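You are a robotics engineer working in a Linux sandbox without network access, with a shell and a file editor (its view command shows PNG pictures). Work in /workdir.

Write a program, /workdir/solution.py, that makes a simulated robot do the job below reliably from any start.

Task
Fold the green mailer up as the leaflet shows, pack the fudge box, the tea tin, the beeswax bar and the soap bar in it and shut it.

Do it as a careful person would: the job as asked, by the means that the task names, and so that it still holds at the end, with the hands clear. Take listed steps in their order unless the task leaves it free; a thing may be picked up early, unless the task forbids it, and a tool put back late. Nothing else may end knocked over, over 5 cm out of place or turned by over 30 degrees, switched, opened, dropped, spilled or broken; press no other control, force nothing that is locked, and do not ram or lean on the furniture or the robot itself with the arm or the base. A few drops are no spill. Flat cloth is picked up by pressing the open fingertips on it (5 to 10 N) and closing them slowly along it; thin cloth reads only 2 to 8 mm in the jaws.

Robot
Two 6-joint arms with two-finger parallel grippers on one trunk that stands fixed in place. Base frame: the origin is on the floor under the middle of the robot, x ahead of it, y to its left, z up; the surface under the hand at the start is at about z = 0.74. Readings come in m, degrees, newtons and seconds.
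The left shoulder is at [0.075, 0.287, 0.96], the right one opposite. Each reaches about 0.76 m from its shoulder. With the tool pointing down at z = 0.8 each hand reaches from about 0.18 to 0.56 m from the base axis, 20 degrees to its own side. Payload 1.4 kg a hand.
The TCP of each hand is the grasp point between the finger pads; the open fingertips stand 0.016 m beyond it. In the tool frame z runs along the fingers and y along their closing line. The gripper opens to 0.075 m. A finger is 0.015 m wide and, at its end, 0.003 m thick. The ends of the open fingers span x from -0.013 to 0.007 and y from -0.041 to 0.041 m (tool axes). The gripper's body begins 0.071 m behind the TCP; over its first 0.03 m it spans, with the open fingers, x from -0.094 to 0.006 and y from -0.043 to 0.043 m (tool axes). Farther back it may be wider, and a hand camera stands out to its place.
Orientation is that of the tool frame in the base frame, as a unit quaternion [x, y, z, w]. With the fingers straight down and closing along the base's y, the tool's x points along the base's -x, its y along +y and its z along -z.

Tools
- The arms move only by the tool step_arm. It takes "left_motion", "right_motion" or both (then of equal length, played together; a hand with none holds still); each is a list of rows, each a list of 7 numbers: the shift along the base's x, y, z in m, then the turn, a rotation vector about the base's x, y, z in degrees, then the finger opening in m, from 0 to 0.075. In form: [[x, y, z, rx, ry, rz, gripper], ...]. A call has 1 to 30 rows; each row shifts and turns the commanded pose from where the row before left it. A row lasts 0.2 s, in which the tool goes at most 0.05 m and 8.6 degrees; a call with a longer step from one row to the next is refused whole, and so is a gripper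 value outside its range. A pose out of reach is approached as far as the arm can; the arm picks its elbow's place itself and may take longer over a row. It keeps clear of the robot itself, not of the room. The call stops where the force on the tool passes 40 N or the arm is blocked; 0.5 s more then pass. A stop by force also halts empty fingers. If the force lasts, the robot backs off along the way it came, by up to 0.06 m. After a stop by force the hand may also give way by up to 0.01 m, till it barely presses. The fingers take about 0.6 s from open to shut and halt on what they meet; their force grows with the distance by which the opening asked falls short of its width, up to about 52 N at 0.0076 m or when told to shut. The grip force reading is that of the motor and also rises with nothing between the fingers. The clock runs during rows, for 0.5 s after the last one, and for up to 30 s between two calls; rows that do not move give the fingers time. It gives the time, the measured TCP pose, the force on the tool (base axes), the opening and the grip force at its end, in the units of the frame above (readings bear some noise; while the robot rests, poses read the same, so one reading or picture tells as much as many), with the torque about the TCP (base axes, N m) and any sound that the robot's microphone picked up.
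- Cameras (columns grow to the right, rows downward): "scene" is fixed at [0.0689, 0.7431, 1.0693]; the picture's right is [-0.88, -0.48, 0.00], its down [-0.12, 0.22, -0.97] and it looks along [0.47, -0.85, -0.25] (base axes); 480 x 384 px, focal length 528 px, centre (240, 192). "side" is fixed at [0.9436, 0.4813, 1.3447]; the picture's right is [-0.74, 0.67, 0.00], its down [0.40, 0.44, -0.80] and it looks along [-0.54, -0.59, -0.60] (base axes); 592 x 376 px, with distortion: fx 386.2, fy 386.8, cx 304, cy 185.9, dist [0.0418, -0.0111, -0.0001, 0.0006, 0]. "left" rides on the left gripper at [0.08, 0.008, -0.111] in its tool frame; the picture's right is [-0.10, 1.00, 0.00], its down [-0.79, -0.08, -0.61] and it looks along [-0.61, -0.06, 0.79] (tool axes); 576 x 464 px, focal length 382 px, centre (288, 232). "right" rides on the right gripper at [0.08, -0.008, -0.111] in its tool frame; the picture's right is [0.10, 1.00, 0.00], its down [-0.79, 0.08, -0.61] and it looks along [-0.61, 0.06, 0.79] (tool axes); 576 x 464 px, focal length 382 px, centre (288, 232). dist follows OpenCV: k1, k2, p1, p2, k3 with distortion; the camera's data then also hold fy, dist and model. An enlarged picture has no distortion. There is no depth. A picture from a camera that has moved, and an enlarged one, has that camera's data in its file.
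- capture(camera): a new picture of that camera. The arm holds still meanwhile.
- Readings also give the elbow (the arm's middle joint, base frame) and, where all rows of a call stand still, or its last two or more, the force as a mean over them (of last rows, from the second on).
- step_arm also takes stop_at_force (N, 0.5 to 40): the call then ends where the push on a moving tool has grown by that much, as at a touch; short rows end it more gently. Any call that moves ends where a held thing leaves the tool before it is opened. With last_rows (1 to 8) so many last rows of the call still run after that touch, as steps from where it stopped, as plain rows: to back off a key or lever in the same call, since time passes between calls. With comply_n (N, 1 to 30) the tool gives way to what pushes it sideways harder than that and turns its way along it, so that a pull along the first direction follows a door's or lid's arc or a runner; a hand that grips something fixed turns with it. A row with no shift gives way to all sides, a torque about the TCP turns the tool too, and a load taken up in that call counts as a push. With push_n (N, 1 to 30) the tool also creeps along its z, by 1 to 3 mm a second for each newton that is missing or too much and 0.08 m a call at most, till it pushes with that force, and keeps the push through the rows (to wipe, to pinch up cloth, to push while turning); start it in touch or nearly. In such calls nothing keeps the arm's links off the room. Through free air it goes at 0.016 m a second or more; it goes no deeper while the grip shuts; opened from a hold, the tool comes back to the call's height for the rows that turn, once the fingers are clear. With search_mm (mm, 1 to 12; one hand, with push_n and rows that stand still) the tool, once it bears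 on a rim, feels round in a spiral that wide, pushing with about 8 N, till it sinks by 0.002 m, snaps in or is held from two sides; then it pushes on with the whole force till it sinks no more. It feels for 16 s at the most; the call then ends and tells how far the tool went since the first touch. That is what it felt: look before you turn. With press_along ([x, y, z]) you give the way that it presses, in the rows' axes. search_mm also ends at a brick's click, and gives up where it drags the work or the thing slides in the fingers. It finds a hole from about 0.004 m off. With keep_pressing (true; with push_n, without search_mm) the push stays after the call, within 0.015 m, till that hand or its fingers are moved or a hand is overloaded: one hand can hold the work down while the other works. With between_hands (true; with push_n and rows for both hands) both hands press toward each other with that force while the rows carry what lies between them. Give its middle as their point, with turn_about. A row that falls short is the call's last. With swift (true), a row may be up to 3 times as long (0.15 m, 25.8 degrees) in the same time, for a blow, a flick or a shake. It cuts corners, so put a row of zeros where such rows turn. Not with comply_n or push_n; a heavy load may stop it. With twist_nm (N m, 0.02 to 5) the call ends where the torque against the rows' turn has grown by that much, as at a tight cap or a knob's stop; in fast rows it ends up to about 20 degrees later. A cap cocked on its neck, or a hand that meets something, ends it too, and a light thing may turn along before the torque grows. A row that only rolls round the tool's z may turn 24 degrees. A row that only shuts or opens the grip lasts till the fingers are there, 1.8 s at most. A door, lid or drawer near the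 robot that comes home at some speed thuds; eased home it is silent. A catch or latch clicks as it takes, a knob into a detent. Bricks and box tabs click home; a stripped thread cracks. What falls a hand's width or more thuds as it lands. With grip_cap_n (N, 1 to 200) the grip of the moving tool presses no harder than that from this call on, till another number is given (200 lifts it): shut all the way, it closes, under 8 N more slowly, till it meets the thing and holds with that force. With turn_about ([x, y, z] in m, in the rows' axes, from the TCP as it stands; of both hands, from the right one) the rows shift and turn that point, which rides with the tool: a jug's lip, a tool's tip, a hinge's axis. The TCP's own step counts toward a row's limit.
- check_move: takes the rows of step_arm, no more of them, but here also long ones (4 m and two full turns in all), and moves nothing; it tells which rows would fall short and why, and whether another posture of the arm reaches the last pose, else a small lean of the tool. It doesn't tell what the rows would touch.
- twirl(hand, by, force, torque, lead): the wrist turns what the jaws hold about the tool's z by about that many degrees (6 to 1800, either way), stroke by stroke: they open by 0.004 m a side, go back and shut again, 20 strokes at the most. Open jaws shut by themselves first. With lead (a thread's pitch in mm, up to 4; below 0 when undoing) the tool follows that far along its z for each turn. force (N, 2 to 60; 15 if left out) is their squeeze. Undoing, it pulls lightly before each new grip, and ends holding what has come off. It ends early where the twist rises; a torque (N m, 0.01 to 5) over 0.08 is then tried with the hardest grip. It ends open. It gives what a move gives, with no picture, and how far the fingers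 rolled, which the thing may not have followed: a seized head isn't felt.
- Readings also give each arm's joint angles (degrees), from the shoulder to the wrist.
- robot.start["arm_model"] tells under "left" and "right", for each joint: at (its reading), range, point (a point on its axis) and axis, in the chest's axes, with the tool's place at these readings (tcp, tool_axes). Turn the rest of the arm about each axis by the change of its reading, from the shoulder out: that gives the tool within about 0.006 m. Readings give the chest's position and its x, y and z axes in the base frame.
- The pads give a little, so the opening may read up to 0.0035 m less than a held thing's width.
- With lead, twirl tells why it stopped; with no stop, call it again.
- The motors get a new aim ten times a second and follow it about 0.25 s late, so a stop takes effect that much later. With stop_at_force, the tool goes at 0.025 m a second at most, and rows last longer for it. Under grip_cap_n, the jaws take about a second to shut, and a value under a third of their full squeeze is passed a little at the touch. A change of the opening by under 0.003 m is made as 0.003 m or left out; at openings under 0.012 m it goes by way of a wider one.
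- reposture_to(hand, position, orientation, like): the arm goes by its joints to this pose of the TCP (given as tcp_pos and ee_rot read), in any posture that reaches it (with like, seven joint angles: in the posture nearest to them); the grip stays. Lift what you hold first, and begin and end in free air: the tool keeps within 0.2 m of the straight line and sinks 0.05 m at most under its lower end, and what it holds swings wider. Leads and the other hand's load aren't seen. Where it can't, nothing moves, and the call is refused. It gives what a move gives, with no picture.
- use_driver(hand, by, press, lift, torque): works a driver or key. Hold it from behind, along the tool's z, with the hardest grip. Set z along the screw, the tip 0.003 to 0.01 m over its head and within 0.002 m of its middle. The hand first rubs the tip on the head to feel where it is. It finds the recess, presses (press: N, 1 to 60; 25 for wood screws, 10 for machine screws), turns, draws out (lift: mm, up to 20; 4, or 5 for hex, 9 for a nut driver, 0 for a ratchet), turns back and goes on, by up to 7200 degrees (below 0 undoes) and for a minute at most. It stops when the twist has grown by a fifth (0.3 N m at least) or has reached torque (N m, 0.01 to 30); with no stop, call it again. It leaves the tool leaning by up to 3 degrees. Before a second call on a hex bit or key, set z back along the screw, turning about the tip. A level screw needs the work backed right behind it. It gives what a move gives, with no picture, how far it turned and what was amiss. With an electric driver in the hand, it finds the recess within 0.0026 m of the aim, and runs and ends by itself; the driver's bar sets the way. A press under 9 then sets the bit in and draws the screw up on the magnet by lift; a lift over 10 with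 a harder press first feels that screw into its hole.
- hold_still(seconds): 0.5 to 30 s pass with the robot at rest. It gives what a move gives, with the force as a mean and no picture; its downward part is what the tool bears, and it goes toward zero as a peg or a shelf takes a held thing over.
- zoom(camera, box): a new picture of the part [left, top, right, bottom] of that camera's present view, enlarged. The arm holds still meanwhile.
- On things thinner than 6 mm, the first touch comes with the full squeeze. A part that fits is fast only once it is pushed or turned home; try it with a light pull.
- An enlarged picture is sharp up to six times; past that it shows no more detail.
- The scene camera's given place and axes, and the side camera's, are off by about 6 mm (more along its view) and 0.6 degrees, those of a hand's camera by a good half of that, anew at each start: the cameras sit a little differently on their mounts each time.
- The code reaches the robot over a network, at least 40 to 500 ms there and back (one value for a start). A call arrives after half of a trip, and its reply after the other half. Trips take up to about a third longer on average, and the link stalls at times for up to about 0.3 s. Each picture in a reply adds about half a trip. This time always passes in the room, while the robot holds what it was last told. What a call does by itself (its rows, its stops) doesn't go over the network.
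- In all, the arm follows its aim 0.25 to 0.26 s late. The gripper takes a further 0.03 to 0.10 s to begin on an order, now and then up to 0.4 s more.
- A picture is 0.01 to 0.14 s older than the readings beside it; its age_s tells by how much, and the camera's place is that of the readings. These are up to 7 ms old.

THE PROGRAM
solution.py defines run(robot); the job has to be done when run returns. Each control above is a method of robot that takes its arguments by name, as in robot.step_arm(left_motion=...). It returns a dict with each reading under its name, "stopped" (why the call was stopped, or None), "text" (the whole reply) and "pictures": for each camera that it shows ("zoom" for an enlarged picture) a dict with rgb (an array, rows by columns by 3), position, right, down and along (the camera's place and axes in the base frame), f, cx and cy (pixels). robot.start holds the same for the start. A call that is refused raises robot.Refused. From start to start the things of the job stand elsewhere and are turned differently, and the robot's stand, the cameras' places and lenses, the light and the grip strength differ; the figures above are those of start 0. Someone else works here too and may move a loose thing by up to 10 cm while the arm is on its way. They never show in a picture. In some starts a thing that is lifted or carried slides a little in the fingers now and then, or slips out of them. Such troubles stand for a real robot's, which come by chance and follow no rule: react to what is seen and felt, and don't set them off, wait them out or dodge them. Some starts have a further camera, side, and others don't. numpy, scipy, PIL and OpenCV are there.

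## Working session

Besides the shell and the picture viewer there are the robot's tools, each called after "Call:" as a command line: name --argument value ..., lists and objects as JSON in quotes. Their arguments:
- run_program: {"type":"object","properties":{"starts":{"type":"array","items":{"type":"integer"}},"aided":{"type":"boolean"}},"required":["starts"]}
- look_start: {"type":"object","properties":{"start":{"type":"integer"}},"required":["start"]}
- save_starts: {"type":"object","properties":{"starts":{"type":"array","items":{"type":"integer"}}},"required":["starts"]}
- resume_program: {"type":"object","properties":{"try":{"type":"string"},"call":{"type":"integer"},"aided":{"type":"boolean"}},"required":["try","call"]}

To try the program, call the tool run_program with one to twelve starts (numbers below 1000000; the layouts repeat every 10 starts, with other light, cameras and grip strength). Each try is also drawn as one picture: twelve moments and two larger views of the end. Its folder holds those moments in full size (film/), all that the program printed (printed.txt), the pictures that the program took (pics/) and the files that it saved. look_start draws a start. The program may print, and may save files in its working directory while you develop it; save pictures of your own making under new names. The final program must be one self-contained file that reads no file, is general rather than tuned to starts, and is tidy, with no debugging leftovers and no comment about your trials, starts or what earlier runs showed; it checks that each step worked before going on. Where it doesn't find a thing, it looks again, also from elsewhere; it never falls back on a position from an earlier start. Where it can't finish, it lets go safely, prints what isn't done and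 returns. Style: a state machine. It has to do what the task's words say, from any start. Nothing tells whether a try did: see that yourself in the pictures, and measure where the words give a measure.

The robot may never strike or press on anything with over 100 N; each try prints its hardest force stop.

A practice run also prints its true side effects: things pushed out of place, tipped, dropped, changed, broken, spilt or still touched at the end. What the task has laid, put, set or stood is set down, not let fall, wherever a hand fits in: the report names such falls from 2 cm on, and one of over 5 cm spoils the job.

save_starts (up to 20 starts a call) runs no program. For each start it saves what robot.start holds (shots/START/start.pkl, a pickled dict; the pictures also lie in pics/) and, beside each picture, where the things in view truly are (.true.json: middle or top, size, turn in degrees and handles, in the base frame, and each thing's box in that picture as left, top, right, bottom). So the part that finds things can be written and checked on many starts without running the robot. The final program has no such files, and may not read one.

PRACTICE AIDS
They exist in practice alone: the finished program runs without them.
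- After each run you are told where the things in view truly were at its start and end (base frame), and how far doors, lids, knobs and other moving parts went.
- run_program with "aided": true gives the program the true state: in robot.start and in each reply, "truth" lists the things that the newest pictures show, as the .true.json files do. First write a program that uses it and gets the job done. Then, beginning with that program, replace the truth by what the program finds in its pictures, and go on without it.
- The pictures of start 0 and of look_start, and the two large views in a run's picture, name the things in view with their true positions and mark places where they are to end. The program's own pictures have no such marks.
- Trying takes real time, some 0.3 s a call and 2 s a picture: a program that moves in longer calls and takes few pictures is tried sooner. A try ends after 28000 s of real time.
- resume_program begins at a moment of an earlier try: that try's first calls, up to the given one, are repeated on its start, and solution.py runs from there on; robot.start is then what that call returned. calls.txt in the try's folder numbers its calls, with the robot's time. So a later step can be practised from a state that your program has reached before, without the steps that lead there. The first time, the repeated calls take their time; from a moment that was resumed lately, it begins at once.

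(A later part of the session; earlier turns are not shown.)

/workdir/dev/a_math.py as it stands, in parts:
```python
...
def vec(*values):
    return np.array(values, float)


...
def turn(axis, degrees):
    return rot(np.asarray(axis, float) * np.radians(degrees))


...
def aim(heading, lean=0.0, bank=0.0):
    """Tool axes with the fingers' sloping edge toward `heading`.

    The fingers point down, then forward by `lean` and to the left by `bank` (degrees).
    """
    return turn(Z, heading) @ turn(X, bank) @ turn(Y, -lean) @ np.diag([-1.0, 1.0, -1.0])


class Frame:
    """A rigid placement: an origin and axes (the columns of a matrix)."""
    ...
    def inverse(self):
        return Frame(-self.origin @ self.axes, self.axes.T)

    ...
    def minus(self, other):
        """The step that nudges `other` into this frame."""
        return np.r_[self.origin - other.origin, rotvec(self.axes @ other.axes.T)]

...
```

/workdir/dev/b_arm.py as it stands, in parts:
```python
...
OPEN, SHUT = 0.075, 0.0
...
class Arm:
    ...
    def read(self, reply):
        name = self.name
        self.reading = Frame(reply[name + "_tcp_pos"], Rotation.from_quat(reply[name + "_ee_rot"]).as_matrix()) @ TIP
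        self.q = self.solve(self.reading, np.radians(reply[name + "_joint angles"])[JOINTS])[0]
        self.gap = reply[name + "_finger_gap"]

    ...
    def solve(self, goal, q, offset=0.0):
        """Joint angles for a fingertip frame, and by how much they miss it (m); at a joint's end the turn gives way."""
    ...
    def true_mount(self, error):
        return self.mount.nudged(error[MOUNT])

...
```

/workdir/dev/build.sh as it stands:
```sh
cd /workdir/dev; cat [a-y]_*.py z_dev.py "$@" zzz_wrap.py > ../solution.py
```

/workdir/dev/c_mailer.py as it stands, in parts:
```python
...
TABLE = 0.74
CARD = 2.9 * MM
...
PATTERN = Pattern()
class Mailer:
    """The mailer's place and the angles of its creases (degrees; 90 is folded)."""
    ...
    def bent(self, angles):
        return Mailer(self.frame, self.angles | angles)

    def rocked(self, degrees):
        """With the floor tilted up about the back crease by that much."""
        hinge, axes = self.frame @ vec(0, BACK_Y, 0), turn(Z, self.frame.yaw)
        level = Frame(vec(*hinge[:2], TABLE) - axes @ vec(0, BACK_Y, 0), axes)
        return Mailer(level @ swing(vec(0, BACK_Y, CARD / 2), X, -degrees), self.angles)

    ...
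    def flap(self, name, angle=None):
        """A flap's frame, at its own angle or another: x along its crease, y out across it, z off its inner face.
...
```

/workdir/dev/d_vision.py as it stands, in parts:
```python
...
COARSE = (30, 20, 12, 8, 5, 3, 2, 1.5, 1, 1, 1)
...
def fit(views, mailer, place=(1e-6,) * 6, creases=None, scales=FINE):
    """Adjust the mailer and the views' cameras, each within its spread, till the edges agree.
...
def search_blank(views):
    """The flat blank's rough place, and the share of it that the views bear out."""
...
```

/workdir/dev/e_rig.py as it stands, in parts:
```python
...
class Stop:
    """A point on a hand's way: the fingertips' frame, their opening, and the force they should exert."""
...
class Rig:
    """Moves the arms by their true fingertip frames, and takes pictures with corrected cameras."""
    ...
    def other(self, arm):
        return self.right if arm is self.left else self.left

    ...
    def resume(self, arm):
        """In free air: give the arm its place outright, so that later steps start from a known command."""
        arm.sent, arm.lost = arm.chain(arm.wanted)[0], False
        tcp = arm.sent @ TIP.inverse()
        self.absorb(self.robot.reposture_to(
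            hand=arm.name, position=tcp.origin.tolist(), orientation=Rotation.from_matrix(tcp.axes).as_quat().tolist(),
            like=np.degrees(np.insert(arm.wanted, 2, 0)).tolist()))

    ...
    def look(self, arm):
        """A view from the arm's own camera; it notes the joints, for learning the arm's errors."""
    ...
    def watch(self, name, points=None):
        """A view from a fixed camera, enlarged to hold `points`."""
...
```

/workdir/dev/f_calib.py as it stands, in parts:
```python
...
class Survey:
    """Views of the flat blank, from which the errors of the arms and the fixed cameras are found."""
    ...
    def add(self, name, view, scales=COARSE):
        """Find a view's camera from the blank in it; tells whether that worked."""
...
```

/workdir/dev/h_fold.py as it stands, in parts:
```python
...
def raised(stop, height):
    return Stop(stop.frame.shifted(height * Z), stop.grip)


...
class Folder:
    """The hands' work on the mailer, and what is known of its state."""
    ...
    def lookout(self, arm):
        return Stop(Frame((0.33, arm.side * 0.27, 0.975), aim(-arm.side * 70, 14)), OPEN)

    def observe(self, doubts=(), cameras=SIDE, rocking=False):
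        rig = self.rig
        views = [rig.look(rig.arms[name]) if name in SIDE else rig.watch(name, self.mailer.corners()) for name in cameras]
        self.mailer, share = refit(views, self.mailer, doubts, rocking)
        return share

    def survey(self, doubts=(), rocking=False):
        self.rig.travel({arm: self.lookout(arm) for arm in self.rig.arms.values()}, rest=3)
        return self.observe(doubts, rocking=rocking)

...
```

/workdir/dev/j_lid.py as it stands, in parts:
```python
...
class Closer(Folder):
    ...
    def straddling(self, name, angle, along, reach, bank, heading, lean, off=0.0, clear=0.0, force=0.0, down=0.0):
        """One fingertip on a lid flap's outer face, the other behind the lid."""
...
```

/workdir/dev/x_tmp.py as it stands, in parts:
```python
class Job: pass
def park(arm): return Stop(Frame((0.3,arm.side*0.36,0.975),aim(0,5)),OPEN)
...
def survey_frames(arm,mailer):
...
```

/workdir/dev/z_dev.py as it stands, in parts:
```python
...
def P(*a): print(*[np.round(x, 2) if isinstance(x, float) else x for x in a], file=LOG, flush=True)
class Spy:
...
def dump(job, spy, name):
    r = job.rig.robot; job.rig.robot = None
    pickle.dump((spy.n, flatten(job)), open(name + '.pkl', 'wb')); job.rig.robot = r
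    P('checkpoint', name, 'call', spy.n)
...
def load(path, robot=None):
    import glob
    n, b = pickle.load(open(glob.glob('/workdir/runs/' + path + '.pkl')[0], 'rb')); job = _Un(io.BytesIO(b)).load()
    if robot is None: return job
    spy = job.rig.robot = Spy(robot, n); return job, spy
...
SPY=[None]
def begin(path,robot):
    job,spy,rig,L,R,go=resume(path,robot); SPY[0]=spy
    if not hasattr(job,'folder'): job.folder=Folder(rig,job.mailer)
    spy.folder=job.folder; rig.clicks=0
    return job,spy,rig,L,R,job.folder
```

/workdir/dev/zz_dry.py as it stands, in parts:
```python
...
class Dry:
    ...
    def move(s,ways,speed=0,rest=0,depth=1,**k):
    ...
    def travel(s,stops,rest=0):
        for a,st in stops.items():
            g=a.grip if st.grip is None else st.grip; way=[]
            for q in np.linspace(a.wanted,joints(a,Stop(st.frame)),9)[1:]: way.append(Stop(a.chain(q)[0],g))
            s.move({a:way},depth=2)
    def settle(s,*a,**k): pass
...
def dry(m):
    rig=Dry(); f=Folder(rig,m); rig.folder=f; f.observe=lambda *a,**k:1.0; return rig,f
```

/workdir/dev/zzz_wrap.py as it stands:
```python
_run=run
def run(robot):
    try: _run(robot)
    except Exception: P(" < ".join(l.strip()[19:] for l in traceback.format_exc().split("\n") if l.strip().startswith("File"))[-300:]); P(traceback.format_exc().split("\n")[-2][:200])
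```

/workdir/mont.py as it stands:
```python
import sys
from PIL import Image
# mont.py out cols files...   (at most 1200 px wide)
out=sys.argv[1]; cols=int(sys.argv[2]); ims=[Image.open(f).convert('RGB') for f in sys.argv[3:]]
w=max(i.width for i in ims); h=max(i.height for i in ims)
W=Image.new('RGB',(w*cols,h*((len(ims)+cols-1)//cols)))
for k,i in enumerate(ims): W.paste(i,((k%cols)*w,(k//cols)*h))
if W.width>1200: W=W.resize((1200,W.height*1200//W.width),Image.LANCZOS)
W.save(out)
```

Call:
resume_program --try "078_start0" --call 426 --aided true

```text
start 0: the program ran to its end; ended at 935 s after 32 calls; force stops 0; side effects: none; picture: runs/079_start0/film.png
truly, at the start (base frame, m): green mailer middle [0.453, 0.0, 0.741], turned -147.0 degrees; fudge box middle [0.4, 0.282, 0.749], turned -10.0 degrees; green mailer inside top [0.455, -0.003, 0.743], turned -147.0 degrees; tea tin middle [0.587, 0.245, 0.749], turned 179.0 degrees; beeswax bar middle [0.386, -0.454, 0.748], turned -100.0 degrees; soap bar middle [0.293, -0.324, 0.749], turned 179.0 degrees; green mailer right back ear middle [0.393, -0.154, 0.741], turned to 0.0 degrees (shut 90.0, open 0.0); green mailer right lid wing middle [0.459, -0.23, 0.741], turned to 0.0 degrees (shut 90.0, open 0.0); green mailer right inner wall middle [0.278, -0.114, 0.741], turned to 0.0 degrees (shut 90.0, open 0.0); green mailer right wall top middle [0.306, -0.095, 0.741], turned to 0.0 degrees (shut 90.0, open 0.0); green mailer right front ear middle [0.287, 0.007, 0.741], turned to -0.0 degrees (shut 90.0, open 0.0); green mailer right outer wall middle [0.335, -0.076, 0.741], turned to 0.0 degrees (shut 90.0, open 0.0); green mailer front wall middle [0.399, 0.082, 0.741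], turned to 0.0 degrees (shut 90.0, open 0.0); green mailer back wall middle [0.506, -0.082, 0.741], turned to -0.0 degrees (shut 90.0, open 0.0); green mailer lid middle [0.559, -0.162, 0.741], turned to 0.0 degrees (shut 90.0, open 0.0); green mailer tuck flap middle [0.61, -0.24, 0.741], turned to -0.0 degrees (shut 90.0, open 0.0)
truly, at the end (base frame, m): green mailer middle [0.403, -0.009, 0.741], turned -91.0 degrees; fudge box middle [0.393, 0.051, 0.752], turned -2.0 degrees; green mailer inside top [0.407, -0.009, 0.743], turned -91.0 degrees; tea tin middle [0.393, -0.002, 0.752], turned 179.0 degrees; beeswax bar middle [0.44, -0.064, 0.751], turned 88.0 degrees; soap bar middle [0.384, -0.063, 0.752], turned 178.0 degrees; green mailer right lid wing middle [0.442, -0.107, 0.87], turned to 89.2 degrees (shut 90.0, open 0.0); green mailer left lid wing middle [0.446, 0.088, 0.87], turned to 88.5 degrees (shut 90.0, open 0.0); green mailer right wall top middle [0.401, -0.114, 0.805], turned to 80.7 degrees (shut 90.0, open 0.0); green mailer left wall top middle [0.405, 0.096, 0.805], turned to 80.7 degrees (shut 90.0, open 0.0); green mailer right outer wall middle [0.401, -0.118, 0.773], turned to 89.6 degrees (shut 90.0, open 0.0); green mailer right inner wall middle [0.401, -0.111, 0.775], turned to 98.5 degrees (shut 90.0, open 0.0); green mailer left outer wall middle [0.405, 0.099, 0.773], turned to 89.6 degrees (shut 90.0, open 0.0); green mailer left inner wall middle [0.405, 0.092, 0.775], turned to 98.6 degrees (shut 90.0, open 0.0); green mailer right back ear middle [0.438, -0.115, 0.772], turned to 89.6 degrees (shut 90.0, open 0.0); green mailer tuck flap middle [0.438, -0.01, 0.929], turned to 98.4 degrees (shut 90.0, open 0.0)
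truly, parts that move: green mailer right back ear turns from 90 (shut) to 0 (open) degrees: 0 at the start, 0 to 89.6 on the way, 89.6 at the end; green mailer right lid wing turns from 90 (shut) to 0 (open) degrees: 0 at the start, -0.8 to 166.9 on the way, 89.2 at the end; green mailer right inner wall turns from 90 (shut) to 0 (open) degrees: 0 at the start, 0 to 98.7 on the way, 98.5 at the end; green mailer right wall top turns from 90 (shut) to 0 (open) degrees: 0 at the start, 0 to 80.7 on the way, 80.7 at the end; green mailer right front ear turns from 90 (shut) to 0 (open) degrees: -0 at the start, -0 to -0 on the way, -0 at the end; green mailer right outer wall turns from 90 (shut) to 0 (open) degrees: 0 at the start, 0 to 89.6 on the way, 89.6 at the end; green mailer front wall turns from 90 (shut) to 0 (open) degrees: 0 at the start, 0 to 89.5 on the way, 89.5 at the end; green mailer back wall turns from 90 (shut) to 0 (open) degrees: -0 at the start, -0 to 91.2 on the way, 90.1 at the end
```

```bash
cd /workdir; ./lg2 | sed 's/l at.*; r at/r at/'
```

```text
/workdir/runs/079_start0
[427] travel lr [397, -5, 741] -92.0 
see [399.2 -0.4 740.7] -91.9 tilt 0.2 sh 0.44 front=87 back=89 lid=3 tuck=99 0.2s
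[430] travel lr [397, -5, 741] -92.0 
[431] r at [168.7 67.9 137.1] miss [ 1.4 1.7 -2.5] g39.9 [397, -5, 741] -92.0 
[433] r at [129.3 67.1 127. ] miss [-0.9 0.5 2.4] g39.9 [397, -5, 741] -92.0 
[434] r at [129.1 66. 127.1] miss [-1.1 -0.6 2.4] g2.1 [400, -6, 741] -91.0 
[435] r at [124.1 49.9 126.6] miss [-1.6 -0.2 2.4] g2.1 P [-0.6 0.4 -2.1] [401, -6, 742] -91.0 Lwing=29 Rwing=31
[436] r at [111.8 38.4 127.1] miss [-1.9 0.4 3.2] g2.1 P [-1. 1.1 -2.4] [401, -6, 742] -91.0 Lwing=58 Rwing=61
[437] r at [ 94.2 35.2 126.8] miss [-1.9 1.6 3.1] g2.1 P [-0.4 -0.6 -1.9] [402, -6, 741] -91.0 Lwing=91 Rwing=93
[438] r at [119.3 46.4 127.6] miss [-0.2 4.1 3.6] g2.1 P [ 1.1 -2.3 -0.2] [404, -7, 742] -91.0 Lwing=47 Rwing=49
[439] r at [117.9 44.9 126.4] miss [-1.6 2.6 2.4] g30.0 [404, -7, 741] -91.0 Lwing=46 Rwing=48
[440] r at [160.6 -4.1 153.7] miss [-2.8 2.2 4.7] g30.0 [404, -7, 741] -91.0 Rwing=48 Lwing=46
checkpoint w1 call 440
[441] travel lr [404, -7, 741] -91.0 Rwing=48 Lwing=46
[442] r at [127.8 58.4 139.1] miss [-1.2 -1.7 2.7] g32.5 [404, -7, 741] -91.0 Rwing=48 Lwing=46
[446] r at [110.1 55.4 139.1] miss [-0.9 3.7 2.9] g46.6 P [-0.7 -0.2 -0.6] [404, -7, 741] -91.0 Rwing=68 Lwing=62 lid=5
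[447] r at [ 97.4 51.1 138.2] miss [-0.4 2.1 2.1] g50.8 P [-1.4 -0.7 -0.2] [404, -7, 741] -91.0 Rwing=86 Lwing=79 lid=5 tuck=98
[448] r at [ 84.4 47.9 135.4] miss [-0.5 0.4 -0.8] g50.8 P [-2.4 0.5 0. ] [404, -7, 741] -91.0 Rwing=102 Lwing=100 tuck=98
[449] r at [ 74.1 51.7 136.2] miss [2.7 4. 0.1] g42.2 P [-2.7 0.3 -0.3] [404, -7, 741] -91.0 Rwing=121 Lwing=116 lid=2 tuck=98
[450] r at [ 64.9 55.9 136.2] miss [ 4.6 3.9 -0.1] g31.9 P [-2.4 0.2 -0.4] [404, -7, 741] -91.0 Rwing=140 Lwing=137 tuck=98
[451] r at [ 57.3 62.6 136.1] miss [ 4.7 2.3 -0.3] g13.0 [402, -7, 741] -92.0 Rwing=167 Lwing=166 tuck=98 back=90
[452] r at [109. 50.3 134.5] miss [-1. -0.4 -1.8] g51.9 [403, -9, 741] -91.0 Rwing=89 Lwing=88 lid=2
[453] r at [153.5 52.8 135.5] miss [-0.3 0.3 -0.8] g45.8 [403, -9, 741] -91.0 Rwing=89 Lwing=88
[455] travel lr [403, -9, 741] -91.0 Rwing=89 Lwing=88
see [403.9 -3. 740.3] -91.1 tilt 0.1 sh 0.46 front=86 back=91 tuck=99(98) Lwing=87(88) Rwing=90(89) 0.2s
see [405.6 -5.3 740.2] -91.1 tilt 0.1 sh 0.67 front=88 back=90 lid=3 tuck=98(98) Lwing=90(88) Rwing=88(89) 0.1s
checkpoint w call 458
```

```bash
cd /workdir/dev; cat >> j_lid.py <<'E'

    def shut_lid(self):
        """Hold the lid by its corner with the tuck flap squeezed in, swing it into the box and press it home."""
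        rig, arm, start = self.rig, self.rig.right, self.mailer

        def corner(lid, tuck=113, bank=28, off=0.0, clear=0.0, down=3.5):
            self.mailer = start.bent({"lid": lid})
            return self.straddling("tuck", tuck, 20, 29, bank, 180, 42, off, clear, 0, down)

        def press(lid, bank, gap, down):
            mailer = start.rocked(0).bent({"lid": lid, "tuck": 95})
            flush = mailer.flap("tuck", 0)
            axes, tip = flush.axes @ turn(X, -90 - bank), flush @ vec(0.02, -0.027, -CARD / 2)
            stop = Stop(Frame(tip + gap / 2 * (flush.axes @ turn(X, -bank))[:, 2], axes @ aim(180, 42)), gap, -down * Z)
            stop.mailer = mailer
            return stop

        lid, tuck = start.angles["lid"], start.angles["tuck"]
        rig.travel({arm: raised(corner(lid, tuck, 18, 12, 8, 0), 0.03)})
        rig.move({arm: corner(lid, tuck, 18, 10, 8, 0)}, 0.1, rest=2)
        rig.settle(arm, within=0.002)
        rig.move({arm: [corner(lid, tuck, 20, 0, 5, 0), corner(lid + 3, 106, 22, 0, 1, 2), corner(10, 113, 24)]}, 0.05, rest=2)
        for lids in ((20, 30), (40, 50), (58,), (65,), (72,)):
            rig.move({arm: [corner(lid) for lid in lids]}, 0.06, rest=2)
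        rig.move({arm: [press(73, 45, 0.04, 4), press(74, 65, 0.04, 4), press(75, 78, 0.03, 4)]}, 0.06, rest=2)
        for lid, gap, down in ((80, 0.014, 5), (85, 0.014, 7), (90, 0.014, 12), (90, 0.014, 20)):
            rig.move({arm: press(lid, lid + 6, gap, down)}, 0.05, rest=2)
        rig.move({arm: [press(90, 96, 0.014, 0), press(86, 92, 0.014, 0)]}, 0.05, rest=2)
        rig.move({arm: raised(press(86, 92, 0.014, 0), 0.08)}, 0.1, rest=0)
        self.mailer = start.bent({"lid": 90, "tuck": 90})
E
cat > /tmp/c2.py <<'E'
exec(open('/workdir/dev/zz_dry.py').read())
BOX={n:90 for n in PATTERN.names[1:] if n not in('lid','tuck')}
rig,f=dry(Mailer(Frame((.403,0,TABLE),turn(Z,-90)),BOX|{'tuck':98})); f.__class__=Closer
f.shut_lid()
E
python3 /tmp/c2.py | sed 's/[-0-9]*:\(lid\|tuck\)\/finger//g' | awk 'NF>2' | cut -c1-160
cat > e7.py <<'E'
def run(robot):
    job,spy,rig,L,R,f=begin('079*/w',robot); f.__class__=Closer; f.observe()
    f.shut_lid(); f.survey(); f.observe((),('scene',)); dump(job,spy,'shut')
E
sh build.sh e7.py
```

```text
shut_lid:122 r slack -17@7
shut_lid:123 r slack -15@0 [0]
shut_lid:125 r slack -17@0 [0], [1], [2],
shut_lid:127 r [0], [1],
shut_lid:127 r [0], [1],
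shut_lid:127 r [0],
shut_lid:127 r [0],
shut_lid:127 r [0],
shut_lid:128 r [0], [1] [2],
shut_lid:130 r [0],
shut_lid:130 r [0],
shut_lid:130 r [0]
shut_lid:130 r [0]
shut_lid:131 r [0] [1],
```

Call:
resume_program --try "079_start0" --call 458 --aided true

```text
start 0: the program ran to its end; ended at 974 s after 22 calls; force stops 0; side effects: none; picture: runs/080_start0/film.png
truly, at the start (base frame, m): green mailer middle [0.453, 0.0, 0.741], turned -147.0 degrees; fudge box middle [0.4, 0.282, 0.749], turned -10.0 degrees; green mailer inside top [0.455, -0.003, 0.743], turned -147.0 degrees; tea tin middle [0.587, 0.245, 0.749], turned 179.0 degrees; beeswax bar middle [0.386, -0.454, 0.748], turned -100.0 degrees; soap bar middle [0.293, -0.324, 0.749], turned 179.0 degrees; green mailer right back ear middle [0.393, -0.154, 0.741], turned to 0.0 degrees (shut 90.0, open 0.0); green mailer right lid wing middle [0.459, -0.23, 0.741], turned to 0.0 degrees (shut 90.0, open 0.0); green mailer right inner wall middle [0.278, -0.114, 0.741], turned to 0.0 degrees (shut 90.0, open 0.0); green mailer right wall top middle [0.306, -0.095, 0.741], turned to 0.0 degrees (shut 90.0, open 0.0); green mailer right front ear middle [0.287, 0.007, 0.741], turned to -0.0 degrees (shut 90.0, open 0.0); green mailer right outer wall middle [0.335, -0.076, 0.741], turned to 0.0 degrees (shut 90.0, open 0.0); green mailer front wall middle [0.399, 0.082, 0.741], turned to 0.0 degrees (shut 90.0, open 0.0); green mailer back wall middle [0.506, -0.082, 0.741], turned to -0.0 degrees (shut 90.0, open 0.0); green mailer lid middle [0.559, -0.162, 0.741], turned to 0.0 degrees (shut 90.0, open 0.0); green mailer tuck flap middle [0.61, -0.24, 0.741], turned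 to -0.0 degrees (shut 90.0, open 0.0)
truly, at the end (base frame, m): green mailer middle [0.403, -0.009, 0.741], turned -91.0 degrees; green mailer right wall top middle [0.401, -0.114, 0.805], turned to 80.7 degrees (shut 90.0, open 0.0); green mailer left wall top middle [0.405, 0.096, 0.805], turned to 80.7 degrees (shut 90.0, open 0.0); green mailer right outer wall middle [0.401, -0.118, 0.773], turned to 89.6 degrees (shut 90.0, open 0.0); green mailer right lid wing middle [0.4, -0.106, 0.779], turned to 89.1 degrees (shut 90.0, open 0.0); green mailer right inner wall middle [0.401, -0.111, 0.775], turned to 98.5 degrees (shut 90.0, open 0.0); green mailer left outer wall middle [0.405, 0.099, 0.773], turned to 89.6 degrees (shut 90.0, open 0.0); green mailer left lid wing middle [0.404, 0.088, 0.779], turned to 89.0 degrees (shut 90.0, open 0.0); green mailer left inner wall middle [0.405, 0.092, 0.775], turned to 98.5 degrees (shut 90.0, open 0.0); green mailer lid middle [0.403, -0.009, 0.803], turned to 90.1 degrees (shut 90.0, open 0.0); green mailer tuck flap middle [0.343, -0.008, 0.774], turned to 97.4 degrees (shut 90.0, open 0.0); green mailer front wall middle [0.336, -0.008, 0.773], turned to 89.4 degrees (shut 90.0, open 0.0); green mailer back wall middle [0.469, -0.011, 0.773], turned to 91.2 degrees (shut 90.0, open 0.0)
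truly, parts that move: green mailer right back ear turns from 90 (shut) to 0 (open) degrees: 0 at the start, 0 to 89.6 on the way, 89.6 at the end; green mailer right lid wing turns from 90 (shut) to 0 (open) degrees: 0 at the start, -0.8 to 166.9 on the way, 89.1 at the end; green mailer right inner wall turns from 90 (shut) to 0 (open) degrees: 0 at the start, 0 to 98.6 on the way, 98.5 at the end; green mailer right wall top turns from 90 (shut) to 0 (open) degrees: 0 at the start, 0 to 80.7 on the way, 80.7 at the end; green mailer right front ear turns from 90 (shut) to 0 (open) degrees: -0 at the start, -0 to -0 on the way, -0 at the end; green mailer right outer wall turns from 90 (shut) to 0 (open) degrees: 0 at the start, 0 to 89.6 on the way, 89.6 at the end; green mailer front wall turns from 90 (shut) to 0 (open) degrees: 0 at the start, 0 to 89.7 on the way, 89.4 at the end; green mailer back wall turns from 90 (shut) to 0 (open) degrees: -0 at the start, -0 to 91.2 on the way, 91.2 at the end
```

```bash
cd /workdir; ./lg2
```

```text
/workdir/runs/080_start0
see [403.7 -2.2 740. ] -91.2 tilt 0.2 sh 0.50 front=88 back=91 tuck=99(98) Lwing=87(88) Rwing=89(89) 0.2s
[461] travel r [403, -9, 741] -91.0 tuck=98 lid=2 Rwing=89 Lwing=88 back=90
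[462] r at [ 21.7 52. 191.1] miss [ 1.7 0.2 -2.8] g42.8 [403, -9, 741] -91.0 tuck=98 lid=2 Rwing=89 Lwing=88 back=90
[464] r at [ 20. 34.2 174.5] miss [-0. 3.1 1.2] g31.1 P [ 0.3 -0.9 -3.2] [403, -9, 741] -91.0 tuck=127 lid=9 Rwing=89 Lwing=88 back=91
[465] r at [ 20.5 6.7 161.2] miss [ 0.5 10.1 7.2] r3 g31.3 P [-1. -1. -4.7] [403, -9, 741] -91.0 tuck=129 lid=24 Rwing=89 Lwing=88 back=91 front=90
[466] r at [ 20.5 -26.6 130.8] miss [0.5 3.1 5.7] g31.5 P [-2.5 1.4 -6.2] [403, -9, 741] -91.0 tuck=127 lid=48 Rwing=89 front=90 Lwing=88 back=91
[467] r at [ 20.2 -40.3 108.6] miss [ 0.2 -3. -2.7] g31.3 P [-0.7 0.6 -3. ] [403, -9, 741] -91.0 tuck=123 lid=63 Rwing=89 front=90 back=91 Lwing=88
[468] r at [ 20.3 -46.8 89.9] miss [ 0.3 -4.7 -8.4] g31.3 P [ 3.9 -4. 2.5] [403, -9, 741] -91.0 tuck=121 lid=74 front=90 Rwing=89 back=91 Lwing=89
[469] r at [ 20.5 -48.7 78.7] miss [ 0.5 -3.3 -6.3] g30.9 P [ 1.9 -2.8 0.2] [403, -9, 741] -91.0 tuck=120 front=90 lid=80 Rwing=89 back=91 Lwing=89
[470] r at [ 23.5 -52.8 82.5] miss [ 3.5 -4. -8.8] r3 g29.8 P [ 0.1 -0. -0.4] [403, -9, 741] -91.0 tuck=98 lid=85 front=89 Rwing=89 back=91 Lwing=89
[471] r at [ 23.2 -50.9 72.1] miss [ 3.2 -8.2 -10.7] r3 g13.9 P [ 0.6 0.9 -1. ] [403, -9, 741] -91.0 tuck=97 front=89 lid=91 Rwing=89 back=91 Lwing=89
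[472] r at [ 22.7 -52. 70.5] miss [ 2.7 -8.2 -3.3] r3 g13.7 P [-1.2 1.5 -7.1] [403, -9, 741] -91.0 tuck=97 front=89 lid=91 Rwing=89 back=91 Lwing=89
[473] r at [ 21.3 -50.9 70.4] miss [ 1.3 -6.8 5.6] g13.4 P [ -3.4 1.4 -16.2] [403, -9, 741] -91.0 tuck=97 front=89 lid=91 Rwing=89 back=91 Lwing=89
[474] r at [ 21.9 -54.3 66. ] miss [ 1.7 -10.1 1.2] r3 g13.4 P [ -2. 1.6 -22.3] [403, -9, 741] -91.0 tuck=97 front=89 lid=91 Rwing=89 back=91 Lwing=89
[475] r at [ 16.3 -43.5 77.7] miss [-3.7 0.5 5.7] g13.9 [403, -9, 741] -91.0 lid=90 tuck=97 front=89 Rwing=89 back=91 Lwing=89
[476] r at [ 15.9 -43.5 159. ] miss [-4.1 0.5 7. ] g13.9 [403, -9, 741] -91.0 lid=90 tuck=97 front=89 Rwing=89 back=91
[477] travel lr [403, -9, 741] -91.0 Rwing=89 Lwing=89
see [404.6 -4.1 740.2] -91.6 tilt 0.2 sh 0.29 front=94(89) back=91 lid=91(90) tuck=88(97) Lwing=87(89) Rwing=89(89) 0.2s
see [405.4 -9.8 740. ] -91.5 tilt 0.1 sh 0.43 front=88(89) back=90(91) lid=92(90) tuck=88(97) Lwing=87(89) Rwing=90(89) 0.1s
checkpoint shut call 480
```

View /workdir/runs/080_start0/film.png

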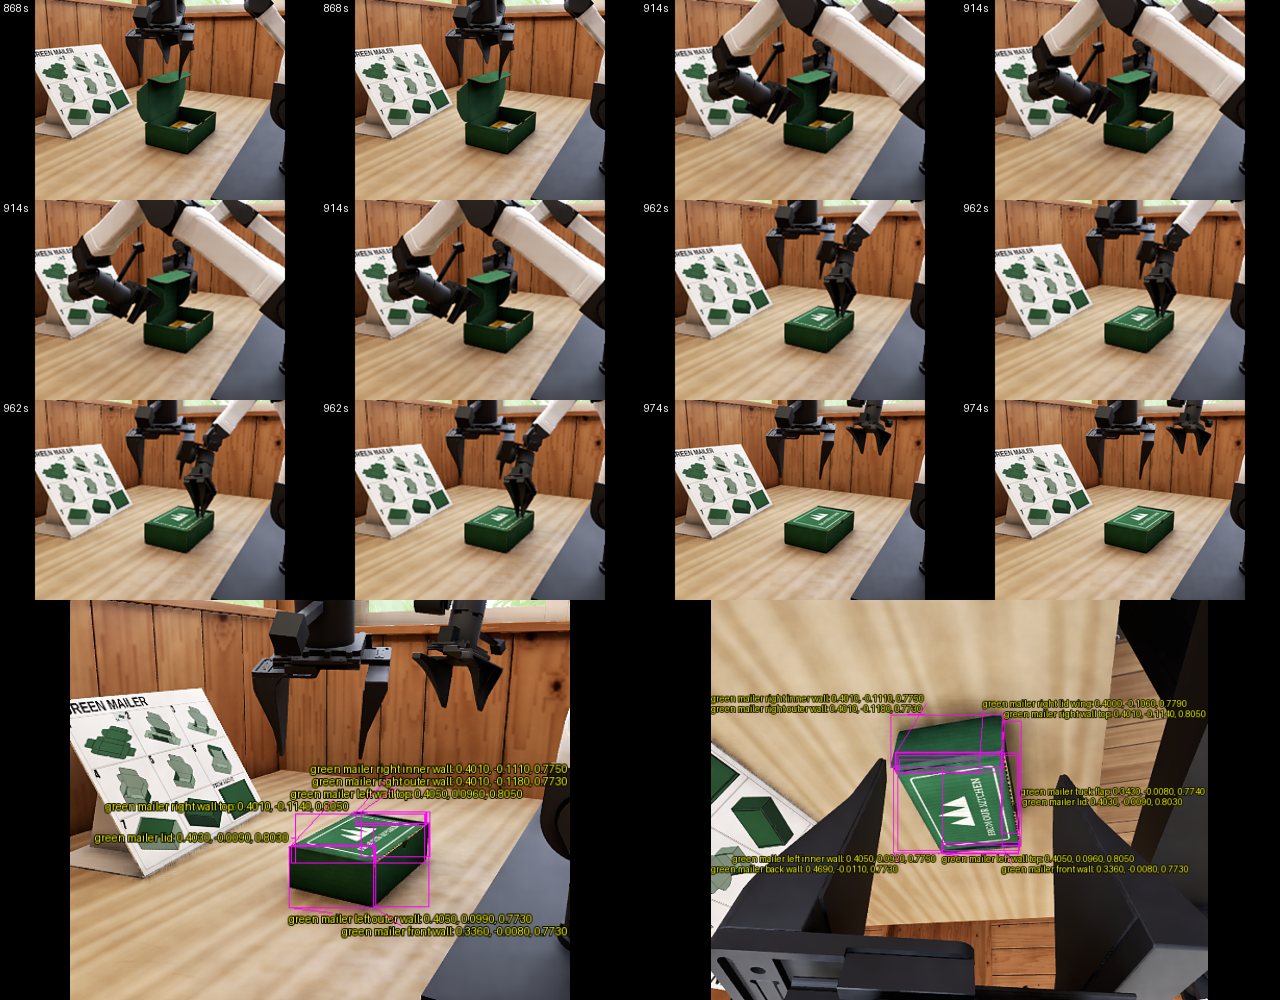

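```bash
cd /workdir; cp -r dev /tmp/dev_backup_080; python3 - <<'E'
import json,glob,pickle,numpy as np
for s in range(10):
    T={}
    for f in glob.glob(f'shots/{s}/pics/*.true.json'):
        d=json.load(open(f)); d=d if isinstance(d,list) else d.get('things',d)
        for t in d: T[t['name']]=t
    st=pickle.load(open(f'shots/{s}/start.pkl','rb'))
    print(s,list(st['pictures']),*[f"{n[:5]}({t['centre'][0]:.2f},{t['centre'][1]:.2f},{t.get('yaw',0):.0f})" for n,t in sorted(T.items()) if 'centre' in t and not n.startswith('green mailer ')], 'L',np.round(st['left_tcp_pos'],2),'R',np.round(st['right_tcp_pos'],2))
E
python3 mont.py /tmp/m.png 5 $(for s in 0 1 2 3 4 5 6 7 8 9; do ls shots/$s/pics/*scene.png; done)
```

```text
0 ['scene', 'right', 'left', 'side'] beesw(0.39,-0.45,-100) fudge(0.40,0.28,-10) green(0.45,0.00,-147) soap (0.29,-0.32,179) tea t(0.59,0.24,179) L [0.26 0.08 0.99] R [ 0.37 -0.22  0.95]
1 ['scene', 'right', 'left', 'side'] beesw(0.41,-0.18,-4) fudge(0.32,0.44,4) green(0.41,0.14,-72) soap (0.66,-0.05,76) tea t(0.62,0.46,-130) L [0.31 0.25 0.95] R [ 0.27 -0.04  0.98]
2 ['scene', 'right', 'left', 'side'] beesw(0.42,-0.23,122) fudge(0.33,0.46,-102) green(0.36,0.10,-114) soap (0.52,-0.26,48) tea t(0.61,0.34,96) L [0.32 0.23 0.95] R [ 0.32 -0.08  0.95]
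3 ['scene', 'right', 'left', 'side'] beesw(0.48,-0.25,49) fudge(0.35,0.49,34) green(0.40,0.12,-80) soap (0.58,-0.14,143) tea t(0.52,0.47,60) L [0.29 0.26 1.01] R [ 0.38 -0.44  0.95]
4 ['scene', 'right', 'left', 'side'] beesw(0.40,-0.33,-3) fudge(0.36,0.25,-53) green(0.43,-0.01,-111) soap (0.68,-0.42,9) tea t(0.49,0.39,112) L [0.31 0.12 0.95] R [ 0.25 -0.1   1.02]
5 ['scene', 'right', 'left', 'side'] beesw(0.31,-0.27,77) fudge(0.51,0.29,-139) green(0.41,0.00,-103) soap (0.37,-0.36,9) tea t(0.50,0.47,-34) L [0.32 0.54 0.95] R [ 0.26 -0.09  1.01]
6 ['scene', 'right', 'left', 'side'] beesw(0.45,-0.43,170) fudge(0.48,0.29,89) green(0.46,-0.09,-24) soap (0.57,-0.41,138) tea t(0.34,0.16,124) L [0.32 0.08 0.95] R [ 0.28 -0.58  0.95]
7 ['scene', 'right', 'left', 'side'] beesw(0.40,-0.36,-67) fudge(0.37,0.42,-87) green(0.45,0.06,-151) soap (0.30,-0.30,-134) tea t(0.44,0.31,106) L [0.3  0.14 0.98] R [ 0.31 -0.13  0.95]
8 ['scene', 'right', 'left', 'side'] beesw(0.50,-0.20,-163) fudge(0.30,0.37,55) green(0.40,0.12,-105) soap (0.31,-0.23,124) tea t(0.57,0.42,149) L [0.31 0.24 0.98] R [ 0.27 -0.03  0.95]
9 ['scene', 'right', 'left', 'side'] beesw(0.43,-0.28,-104) fudge(0.34,0.34,-99) green(0.43,0.06,146) soap (0.54,-0.23,55) tea t(0.54,0.44,77) L [0.35 0.19 0.95] R [ 0.33 -0.07  0.95]
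```

View /tmp/m.png

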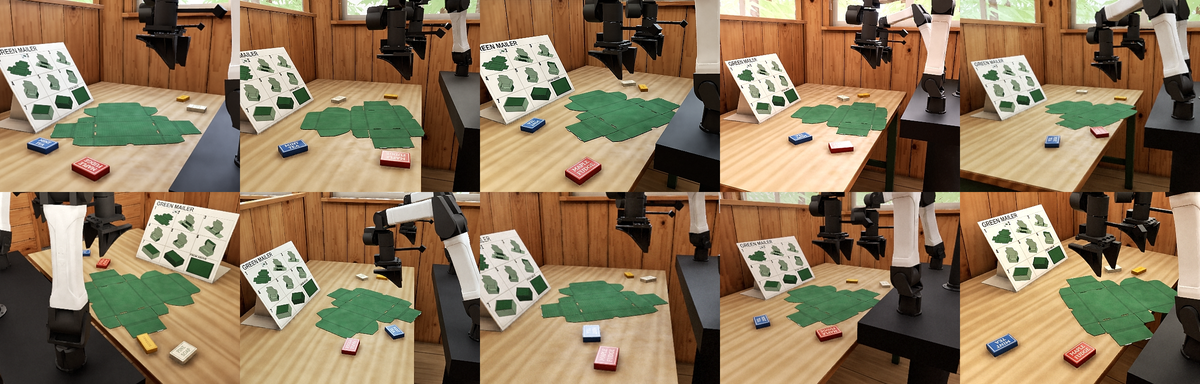

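```bash
cd /workdir/dev; cat > e8.py <<'E'
def scan_stops(arm):
    s=arm.side
    return [Stop(Frame((x,s*y,0.975),aim(s*h,lean)),SHUT) for x,y,h,lean in ((.31,.20,0,10),(.42,.33,0,14),(.33,.42,65,0),(.31,.36,0,-12),(.33,.27,-70,6))]
def run(robot):
    spy=Spy(robot); job=Job(); rig=job.rig=Rig(spy); SPY[0]=spy; f=job.folder=Folder(rig,None); arms=rig.arms.values(); TT={}
    def note():
        for t in spy.truth or (): TT[t['name']]=t
    note()
    rig.travel({a:f.lookout(a) for a in arms},rest=1)
    for a in arms: rig.resume(a)
    pts=lambda m:m.frame@np.c_[PATTERN.edge,0*PATTERN.owner]
    vs=[rig.watch('scene')]+[rig.look(a) for a in arms]
    m,score=search_blank(vs)
    for v in vs: v.spread=np.repeat([.01,.012] if v is vs[0] else [.02,.06],3)
    m,sh,_=fit(vs,m,(.03,.03,1e-6,1e-6,1e-6,.2),scales=(45,)+COARSE); T(spy,f'seen {m.frame.origin*1000} {m.frame.yaw:.1f} {score:.2f} {np.round(sh,2).tolist()}')
    sv=job.survey=Survey(rig); sv.begin(m)
    ok=[sv.add(n,v) for n,v in zip(('scene','left','right'),vs)]; m=sv.solve(); P(ok)
    for arm in arms:
        rig.travel({rig.other(arm):park(rig.other(arm))}); oks=[]
        for fr in survey_frames(arm,m)[:5]:
            rig.move({arm:Stop(fr,OPEN)},0.2,rest=2); rig.settle(arm,within=0.002)
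            v=rig.look(arm); f0=v.frame; ok=sv.add(arm.name,v); e=(v.frame@arm.true_mount(arm.error).inverse()).minus(f0@arm.true_mount(arm.error).inverse())
            oks.append(f'{ok} {np.linalg.norm(e[:3])*1000:.0f}'); m=sv.solve()
        P(*oks); rig.move({arm:park(arm)},0.2)
    T(spy,f'cal {m.frame.origin*1000} {m.frame.yaw:.1f}'); f.mailer=job.mailer=m; job.views=[]
    for l,r in zip(*map(scan_stops,arms)):
        rig.travel({rig.left:l,rig.right:r},rest=3)
        for a in arms: job.views.append(rig.look(a)); note()
    job.views.append(rig.watch('scene')); note(); job.truth=TT
    dump(job,spy,'scan')
E
sh build.sh e8.py
```

```text
(no output)
```

Call:
run_program --starts '[11,12,13,14,15,16,17,18,19,20]' --aided true

```text
start 11: the program ran to its end; ended at 15 s after 8 calls; force stops 0; side effects: none; picture: runs/081_start11/film.png
truly, at the start (base frame, m): green mailer middle [0.408, 0.135, 0.741], turned -72.0 degrees; fudge box middle [0.324, 0.438, 0.749], turned 4.0 degrees; green mailer inside top [0.412, 0.136, 0.743], turned -72.0 degrees; tea tin middle [0.622, 0.458, 0.749], turned -130.0 degrees; beeswax bar middle [0.415, -0.176, 0.748], turned -4.0 degrees; soap bar middle [0.662, -0.046, 0.749], turned 76.0 degrees; green mailer right front ear middle [0.358, -0.023, 0.741], turned to -0.0 degrees (shut 90.0, open 0.0); green mailer left outer wall middle [0.365, 0.268, 0.741], turned to 0.0 degrees (shut 90.0, open 0.0); green mailer left wall top middle [0.354, 0.301, 0.741], turned to 0.0 degrees (shut 90.0, open 0.0); green mailer front wall middle [0.315, 0.105, 0.741], turned to 0.0 degrees (shut 90.0, open 0.0); green mailer left inner wall middle [0.343, 0.334, 0.741], turned to 0.0 degrees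 (shut 90.0, open 0.0); green mailer left front ear middle [0.274, 0.233, 0.741], turned to -0.0 degrees (shut 90.0, open 0.0); green mailer left back ear middle [0.458, 0.293, 0.741], turned to 0.0 degrees (shut 90.0, open 0.0); green mailer right outer wall middle [0.451, 0.002, 0.741], turned to 0.0 degrees (shut 90.0, open 0.0); green mailer right wall top middle [0.462, -0.031, 0.741], turned to 0.0 degrees (shut 90.0, open 0.0); green mailer right inner wall middle [0.473, -0.064, 0.741], turned to 0.0 degrees (shut 90.0, open 0.0)
truly, at the end (base frame, m): green mailer middle [0.408, 0.135, 0.741], turned -72.0 degrees; fudge box middle [0.324, 0.438, 0.749], turned 4.0 degrees; green mailer inside top [0.412, 0.136, 0.743], turned -72.0 degrees; tea tin middle [0.622, 0.458, 0.749], turned -130.0 degrees; beeswax bar middle [0.415, -0.176, 0.748], turned -4.0 degrees; soap bar middle [0.662, -0.046, 0.749], turned 76.0 degrees; green mailer front wall middle [0.315, 0.105, 0.741], turned to 0.0 degrees (shut 90.0, open 0.0); green mailer left outer wall middle [0.365, 0.268, 0.741], turned to 0.0 degrees (shut 90.0, open 0.0); green mailer back wall middle [0.501, 0.165, 0.741], turned to -0.0 degrees (shut 90.0, open 0.0); green mailer left front ear middle [0.274, 0.233, 0.741], turned to -0.0 degrees (shut 90.0, open 0.0); green mailer right outer wall middle [0.451, 0.002, 0.741], turned to 0.0 degrees (shut 90.0, open 0.0); green mailer left wall top middle [0.354, 0.301, 0.741], turned to 0.0 degrees (shut 90.0, open 0.0); green mailer right front ear middle [0.358, -0.023, 0.741], turned to -0.0 degrees (shut 90.0, open 0.0); green mailer left back ear middle [0.458, 0.293, 0.741], turned to 0.0 degrees (shut 90.0, open 0.0); green mailer right wall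 top middle [0.462, -0.031, 0.741], turned to 0.0 degrees (shut 90.0, open 0.0); green mailer left inner wall middle [0.343, 0.334, 0.741], turned to 0.0 degrees (shut 90.0, open 0.0)
truly, parts that move: green mailer right front ear turns from 90 (shut) to 0 (open) degrees: -0 at the start, -0 to -0 on the way, -0 at the end; green mailer left outer wall turns from 90 (shut) to 0 (open) degrees: 0 at the start, 0 to 0 on the way, 0 at the end; green mailer left wall top turns from 90 (shut) to 0 (open) degrees: 0 at the start, 0 to 0 on the way, 0 at the end; green mailer front wall turns from 90 (shut) to 0 (open) degrees: 0 at the start, 0 to 0 on the way, 0 at the end; green mailer left inner wall turns from 90 (shut) to 0 (open) degrees: 0 at the start, 0 to 0 on the way, 0 at the end; green mailer left front ear turns from 90 (shut) to 0 (open) degrees: -0 at the start, -0 to -0 on the way, -0 at the end; green mailer left back ear turns from 90 (shut) to 0 (open) degrees: 0 at the start, 0 to 0 on the way, 0 at the end; green mailer right outer wall turns from 90 (shut) to 0 (open) degrees: 0 at the start, 0 to 0 on the way, 0 at the end

start 12: the program ran to its end; ended at 14 s after 8 calls; force stops 0; side effects: none; picture: runs/081_start12/film.png
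truly, at the start (base frame, m): green mailer middle [0.363, 0.098, 0.741], turned -114.0 degrees; fudge box middle [0.329, 0.464, 0.749], turned -102.0 degrees; green mailer inside top [0.367, 0.096, 0.743], turned -114.0 degrees; tea tin middle [0.615, 0.343, 0.749], turned 96.0 degrees; beeswax bar middle [0.424, -0.227, 0.748], turned 122.0 degrees; soap bar middle [0.52, -0.263, 0.749], turned 48.0 degrees; green mailer right wall top middle [0.291, -0.061, 0.741], turned to 0.0 degrees (shut 90.0, open 0.0); green mailer left front ear middle [0.331, 0.261, 0.741], turned to -0.0 degrees (shut 90.0, open 0.0); green mailer right outer wall middle [0.305, -0.03, 0.741], turned to 0.0 degrees (shut 90.0, open 0.0); green mailer right inner wall middle [0.277, -0.093, 0.741], turned to 0.0 degrees (shut 90.0, open 0.0); green mailer left outer wall middle [0.421, 0.225, 0.741], turned to 0.0 degrees (shut 90.0, open 0.0); green mailer right front ear middle [0.219, 0.015, 0.741], turned to -0.0 degrees (shut 90.0, open 0.0); green mailer left wall top middle [0.436, 0.257, 0.741], turned to 0.0 degrees (shut 90.0, open 0.0); green mailer left inner wall middle [0.45, 0.288, 0.741], turned to 0.0 degrees (shut 90.0, open 0.0); green mailer right back ear middle [0.396, -0.065, 0.741], turned to 0.0 degrees (shut 90.0, open 0.0); green mailer front wall middle [0.274, 0.138, 0.741], turned to 0.0 degrees (shut 90.0, open 0.0)
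truly, at the end (base frame, m): green mailer middle [0.363, 0.098, 0.741], turned -114.0 degrees; fudge box middle [0.329, 0.464, 0.749], turned -102.0 degrees; green mailer inside top [0.367, 0.096, 0.743], turned -114.0 degrees; tea tin middle [0.615, 0.343, 0.749], turned 96.0 degrees; beeswax bar middle [0.424, -0.227, 0.748], turned 122.0 degrees; soap bar middle [0.52, -0.263, 0.749], turned 48.0 degrees; green mailer front wall middle [0.274, 0.138, 0.741], turned to 0.0 degrees (shut 90.0, open 0.0); green mailer back wall middle [0.453, 0.057, 0.741], turned to -0.0 degrees (shut 90.0, open 0.0); green mailer left outer wall middle [0.421, 0.225, 0.741], turned to 0.0 degrees (shut 90.0, open 0.0); green mailer right outer wall middle [0.305, -0.03, 0.741], turned to 0.0 degrees (shut 90.0, open 0.0); green mailer left front ear middle [0.331, 0.261, 0.741], turned to -0.0 degrees (shut 90.0, open 0.0); green mailer right front ear middle [0.219, 0.015, 0.741], turned to -0.0 degrees (shut 90.0, open 0.0); green mailer left wall top middle [0.436, 0.257, 0.741], turned to 0.0 degrees (shut 90.0, open 0.0); green mailer left back ear middle [0.507, 0.181, 0.741], turned to 0.0 degrees (shut 90.0, open 0.0); green mailer right back ear middle [0.396, -0.065, 0.741], turned to 0.0 degrees (shut 90.0, open 0.0); green mailer right wall top middle [0.291, -0.061, 0.741], turned to 0.0 degrees (shut 90.0, open 0.0)
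truly, parts that move: green mailer right wall top turns from 90 (shut) to 0 (open) degrees: 0 at the start, 0 to 0 on the way, 0 at the end; green mailer left front ear turns from 90 (shut) to 0 (open) degrees: -0 at the start, -0 to -0 on the way, -0 at the end; green mailer right outer wall turns from 90 (shut) to 0 (open) degrees: 0 at the start, 0 to 0 on the way, 0 at the end; green mailer right inner wall turns from 90 (shut) to 0 (open) degrees: 0 at the start, 0 to 0 on the way, 0 at the end; green mailer left outer wall turns from 90 (shut) to 0 (open) degrees: 0 at the start, 0 to 0 on the way, 0 at the end; green mailer right front ear turns from 90 (shut) to 0 (open) degrees: -0 at the start, -0 to -0 on the way, -0 at the end; green mailer left wall top turns from 90 (shut) to 0 (open) degrees: 0 at the start, 0 to 0 on the way, 0 at the end; green mailer left inner wall turns from 90 (shut) to 0 (open) degrees: 0 at the start, 0 to 0 on the way, 0 at the end

start 13: the program ran to its end; ended at 13 s after 8 calls; force stops 0; side effects: none; picture: runs/081_start13/film.png
truly, at the start (base frame, m): green mailer middle [0.398, 0.118, 0.741], turned -80.0 degrees; fudge box middle [0.35, 0.486, 0.749], turned 34.0 degrees; green mailer inside top [0.401, 0.119, 0.743], turned -80.0 degrees; tea tin middle [0.515, 0.473, 0.749], turned 61.0 degrees; beeswax bar middle [0.485, -0.253, 0.748], turned 49.0 degrees; soap bar middle [0.577, -0.142, 0.749], turned 143.0 degrees; green mailer left inner wall middle [0.362, 0.324, 0.741], turned to 0.0 degrees (shut 90.0, open 0.0); green mailer right inner wall middle [0.433, -0.088, 0.741], turned to 0.0 degrees (shut 90.0, open 0.0); green mailer left wall top middle [0.368, 0.29,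 0.741], turned to 0.0 degrees (shut 90.0, open 0.0); green mailer right wall top middle [0.427, -0.054, 0.741], turned to 0.0 degrees (shut 90.0, open 0.0); green mailer right front ear middle [0.325, -0.031, 0.741], turned to -0.0 degrees (shut 90.0, open 0.0); green mailer left outer wall middle [0.374, 0.256, 0.741], turned to 0.0 degrees (shut 90.0, open 0.0); green mailer left front ear middle [0.279, 0.234, 0.741], turned to -0.0 degrees (shut 90.0, open 0.0)
truly, at the end (base frame, m): green mailer middle [0.398, 0.118, 0.741], turned -80.0 degrees; fudge box middle [0.35, 0.486, 0.749], turned 34.0 degrees; green mailer inside top [0.401, 0.119, 0.743], turned -80.0 degrees; tea tin middle [0.515, 0.473, 0.749], turned 61.0 degrees; beeswax bar middle [0.485, -0.253, 0.748], turned 49.0 degrees; soap bar middle [0.577, -0.142, 0.749], turned 143.0 degrees; green mailer front wall middle [0.301, 0.101, 0.741], turned to 0.0 degrees (shut 90.0, open 0.0); green mailer left front ear middle [0.279, 0.234, 0.741], turned to -0.0 degrees (shut 90.0, open 0.0); green mailer left outer wall middle [0.374, 0.256, 0.741], turned to 0.0 degrees (shut 90.0, open 0.0); green mailer back wall middle [0.494, 0.135, 0.741], turned to -0.0 degrees (shut 90.0, open 0.0); green mailer right front ear middle [0.325, -0.031, 0.741], turned to -0.0 degrees (shut 90.0, open 0.0); green mailer right outer wall middle [0.421, -0.02, 0.741], turned to 0.0 degrees (shut 90.0, open 0.0); green mailer left wall top middle [0.368, 0.29, 0.741], turned to 0.0 degrees (shut 90.0, open 0.0); green mailer left back ear middle [0.47, 0.267, 0.741], turned to 0.0 degrees (shut 90.0, open 0.0); green mailer right wall top middle [0.427, -0.054, 0.741], turned to 0.0 degrees (shut 90.0, open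 0.0); green mailer left inner wall middle [0.362, 0.324, 0.741], turned to 0.0 degrees (shut 90.0, open 0.0)
truly, parts that move: green mailer left inner wall turns from 90 (shut) to 0 (open) degrees: 0 at the start, 0 to 0 on the way, 0 at the end; green mailer right inner wall turns from 90 (shut) to 0 (open) degrees: 0 at the start, 0 to 0 on the way, 0 at the end; green mailer left wall top turns from 90 (shut) to 0 (open) degrees: 0 at the start, 0 to 0 on the way, 0 at the end; green mailer right wall top turns from 90 (shut) to 0 (open) degrees: 0 at the start, 0 to 0 on the way, 0 at the end; green mailer right front ear turns from 90 (shut) to 0 (open) degrees: -0 at the start, -0 to -0 on the way, -0 at the end; green mailer left outer wall turns from 90 (shut) to 0 (open) degrees: 0 at the start, 0 to 0 on the way, 0 at the end; green mailer left front ear turns from 90 (shut) to 0 (open) degrees: -0 at the start, -0 to -0 on the way, -0 at the end; green mailer left back ear turns from 90 (shut) to 0 (open) degrees: 0 at the start, 0 to 0 on the way, 0 at the end

start 14: the program ran to its end; ended at 13 s after 8 calls; force stops 0; side effects: none; picture: runs/081_start14/film.png
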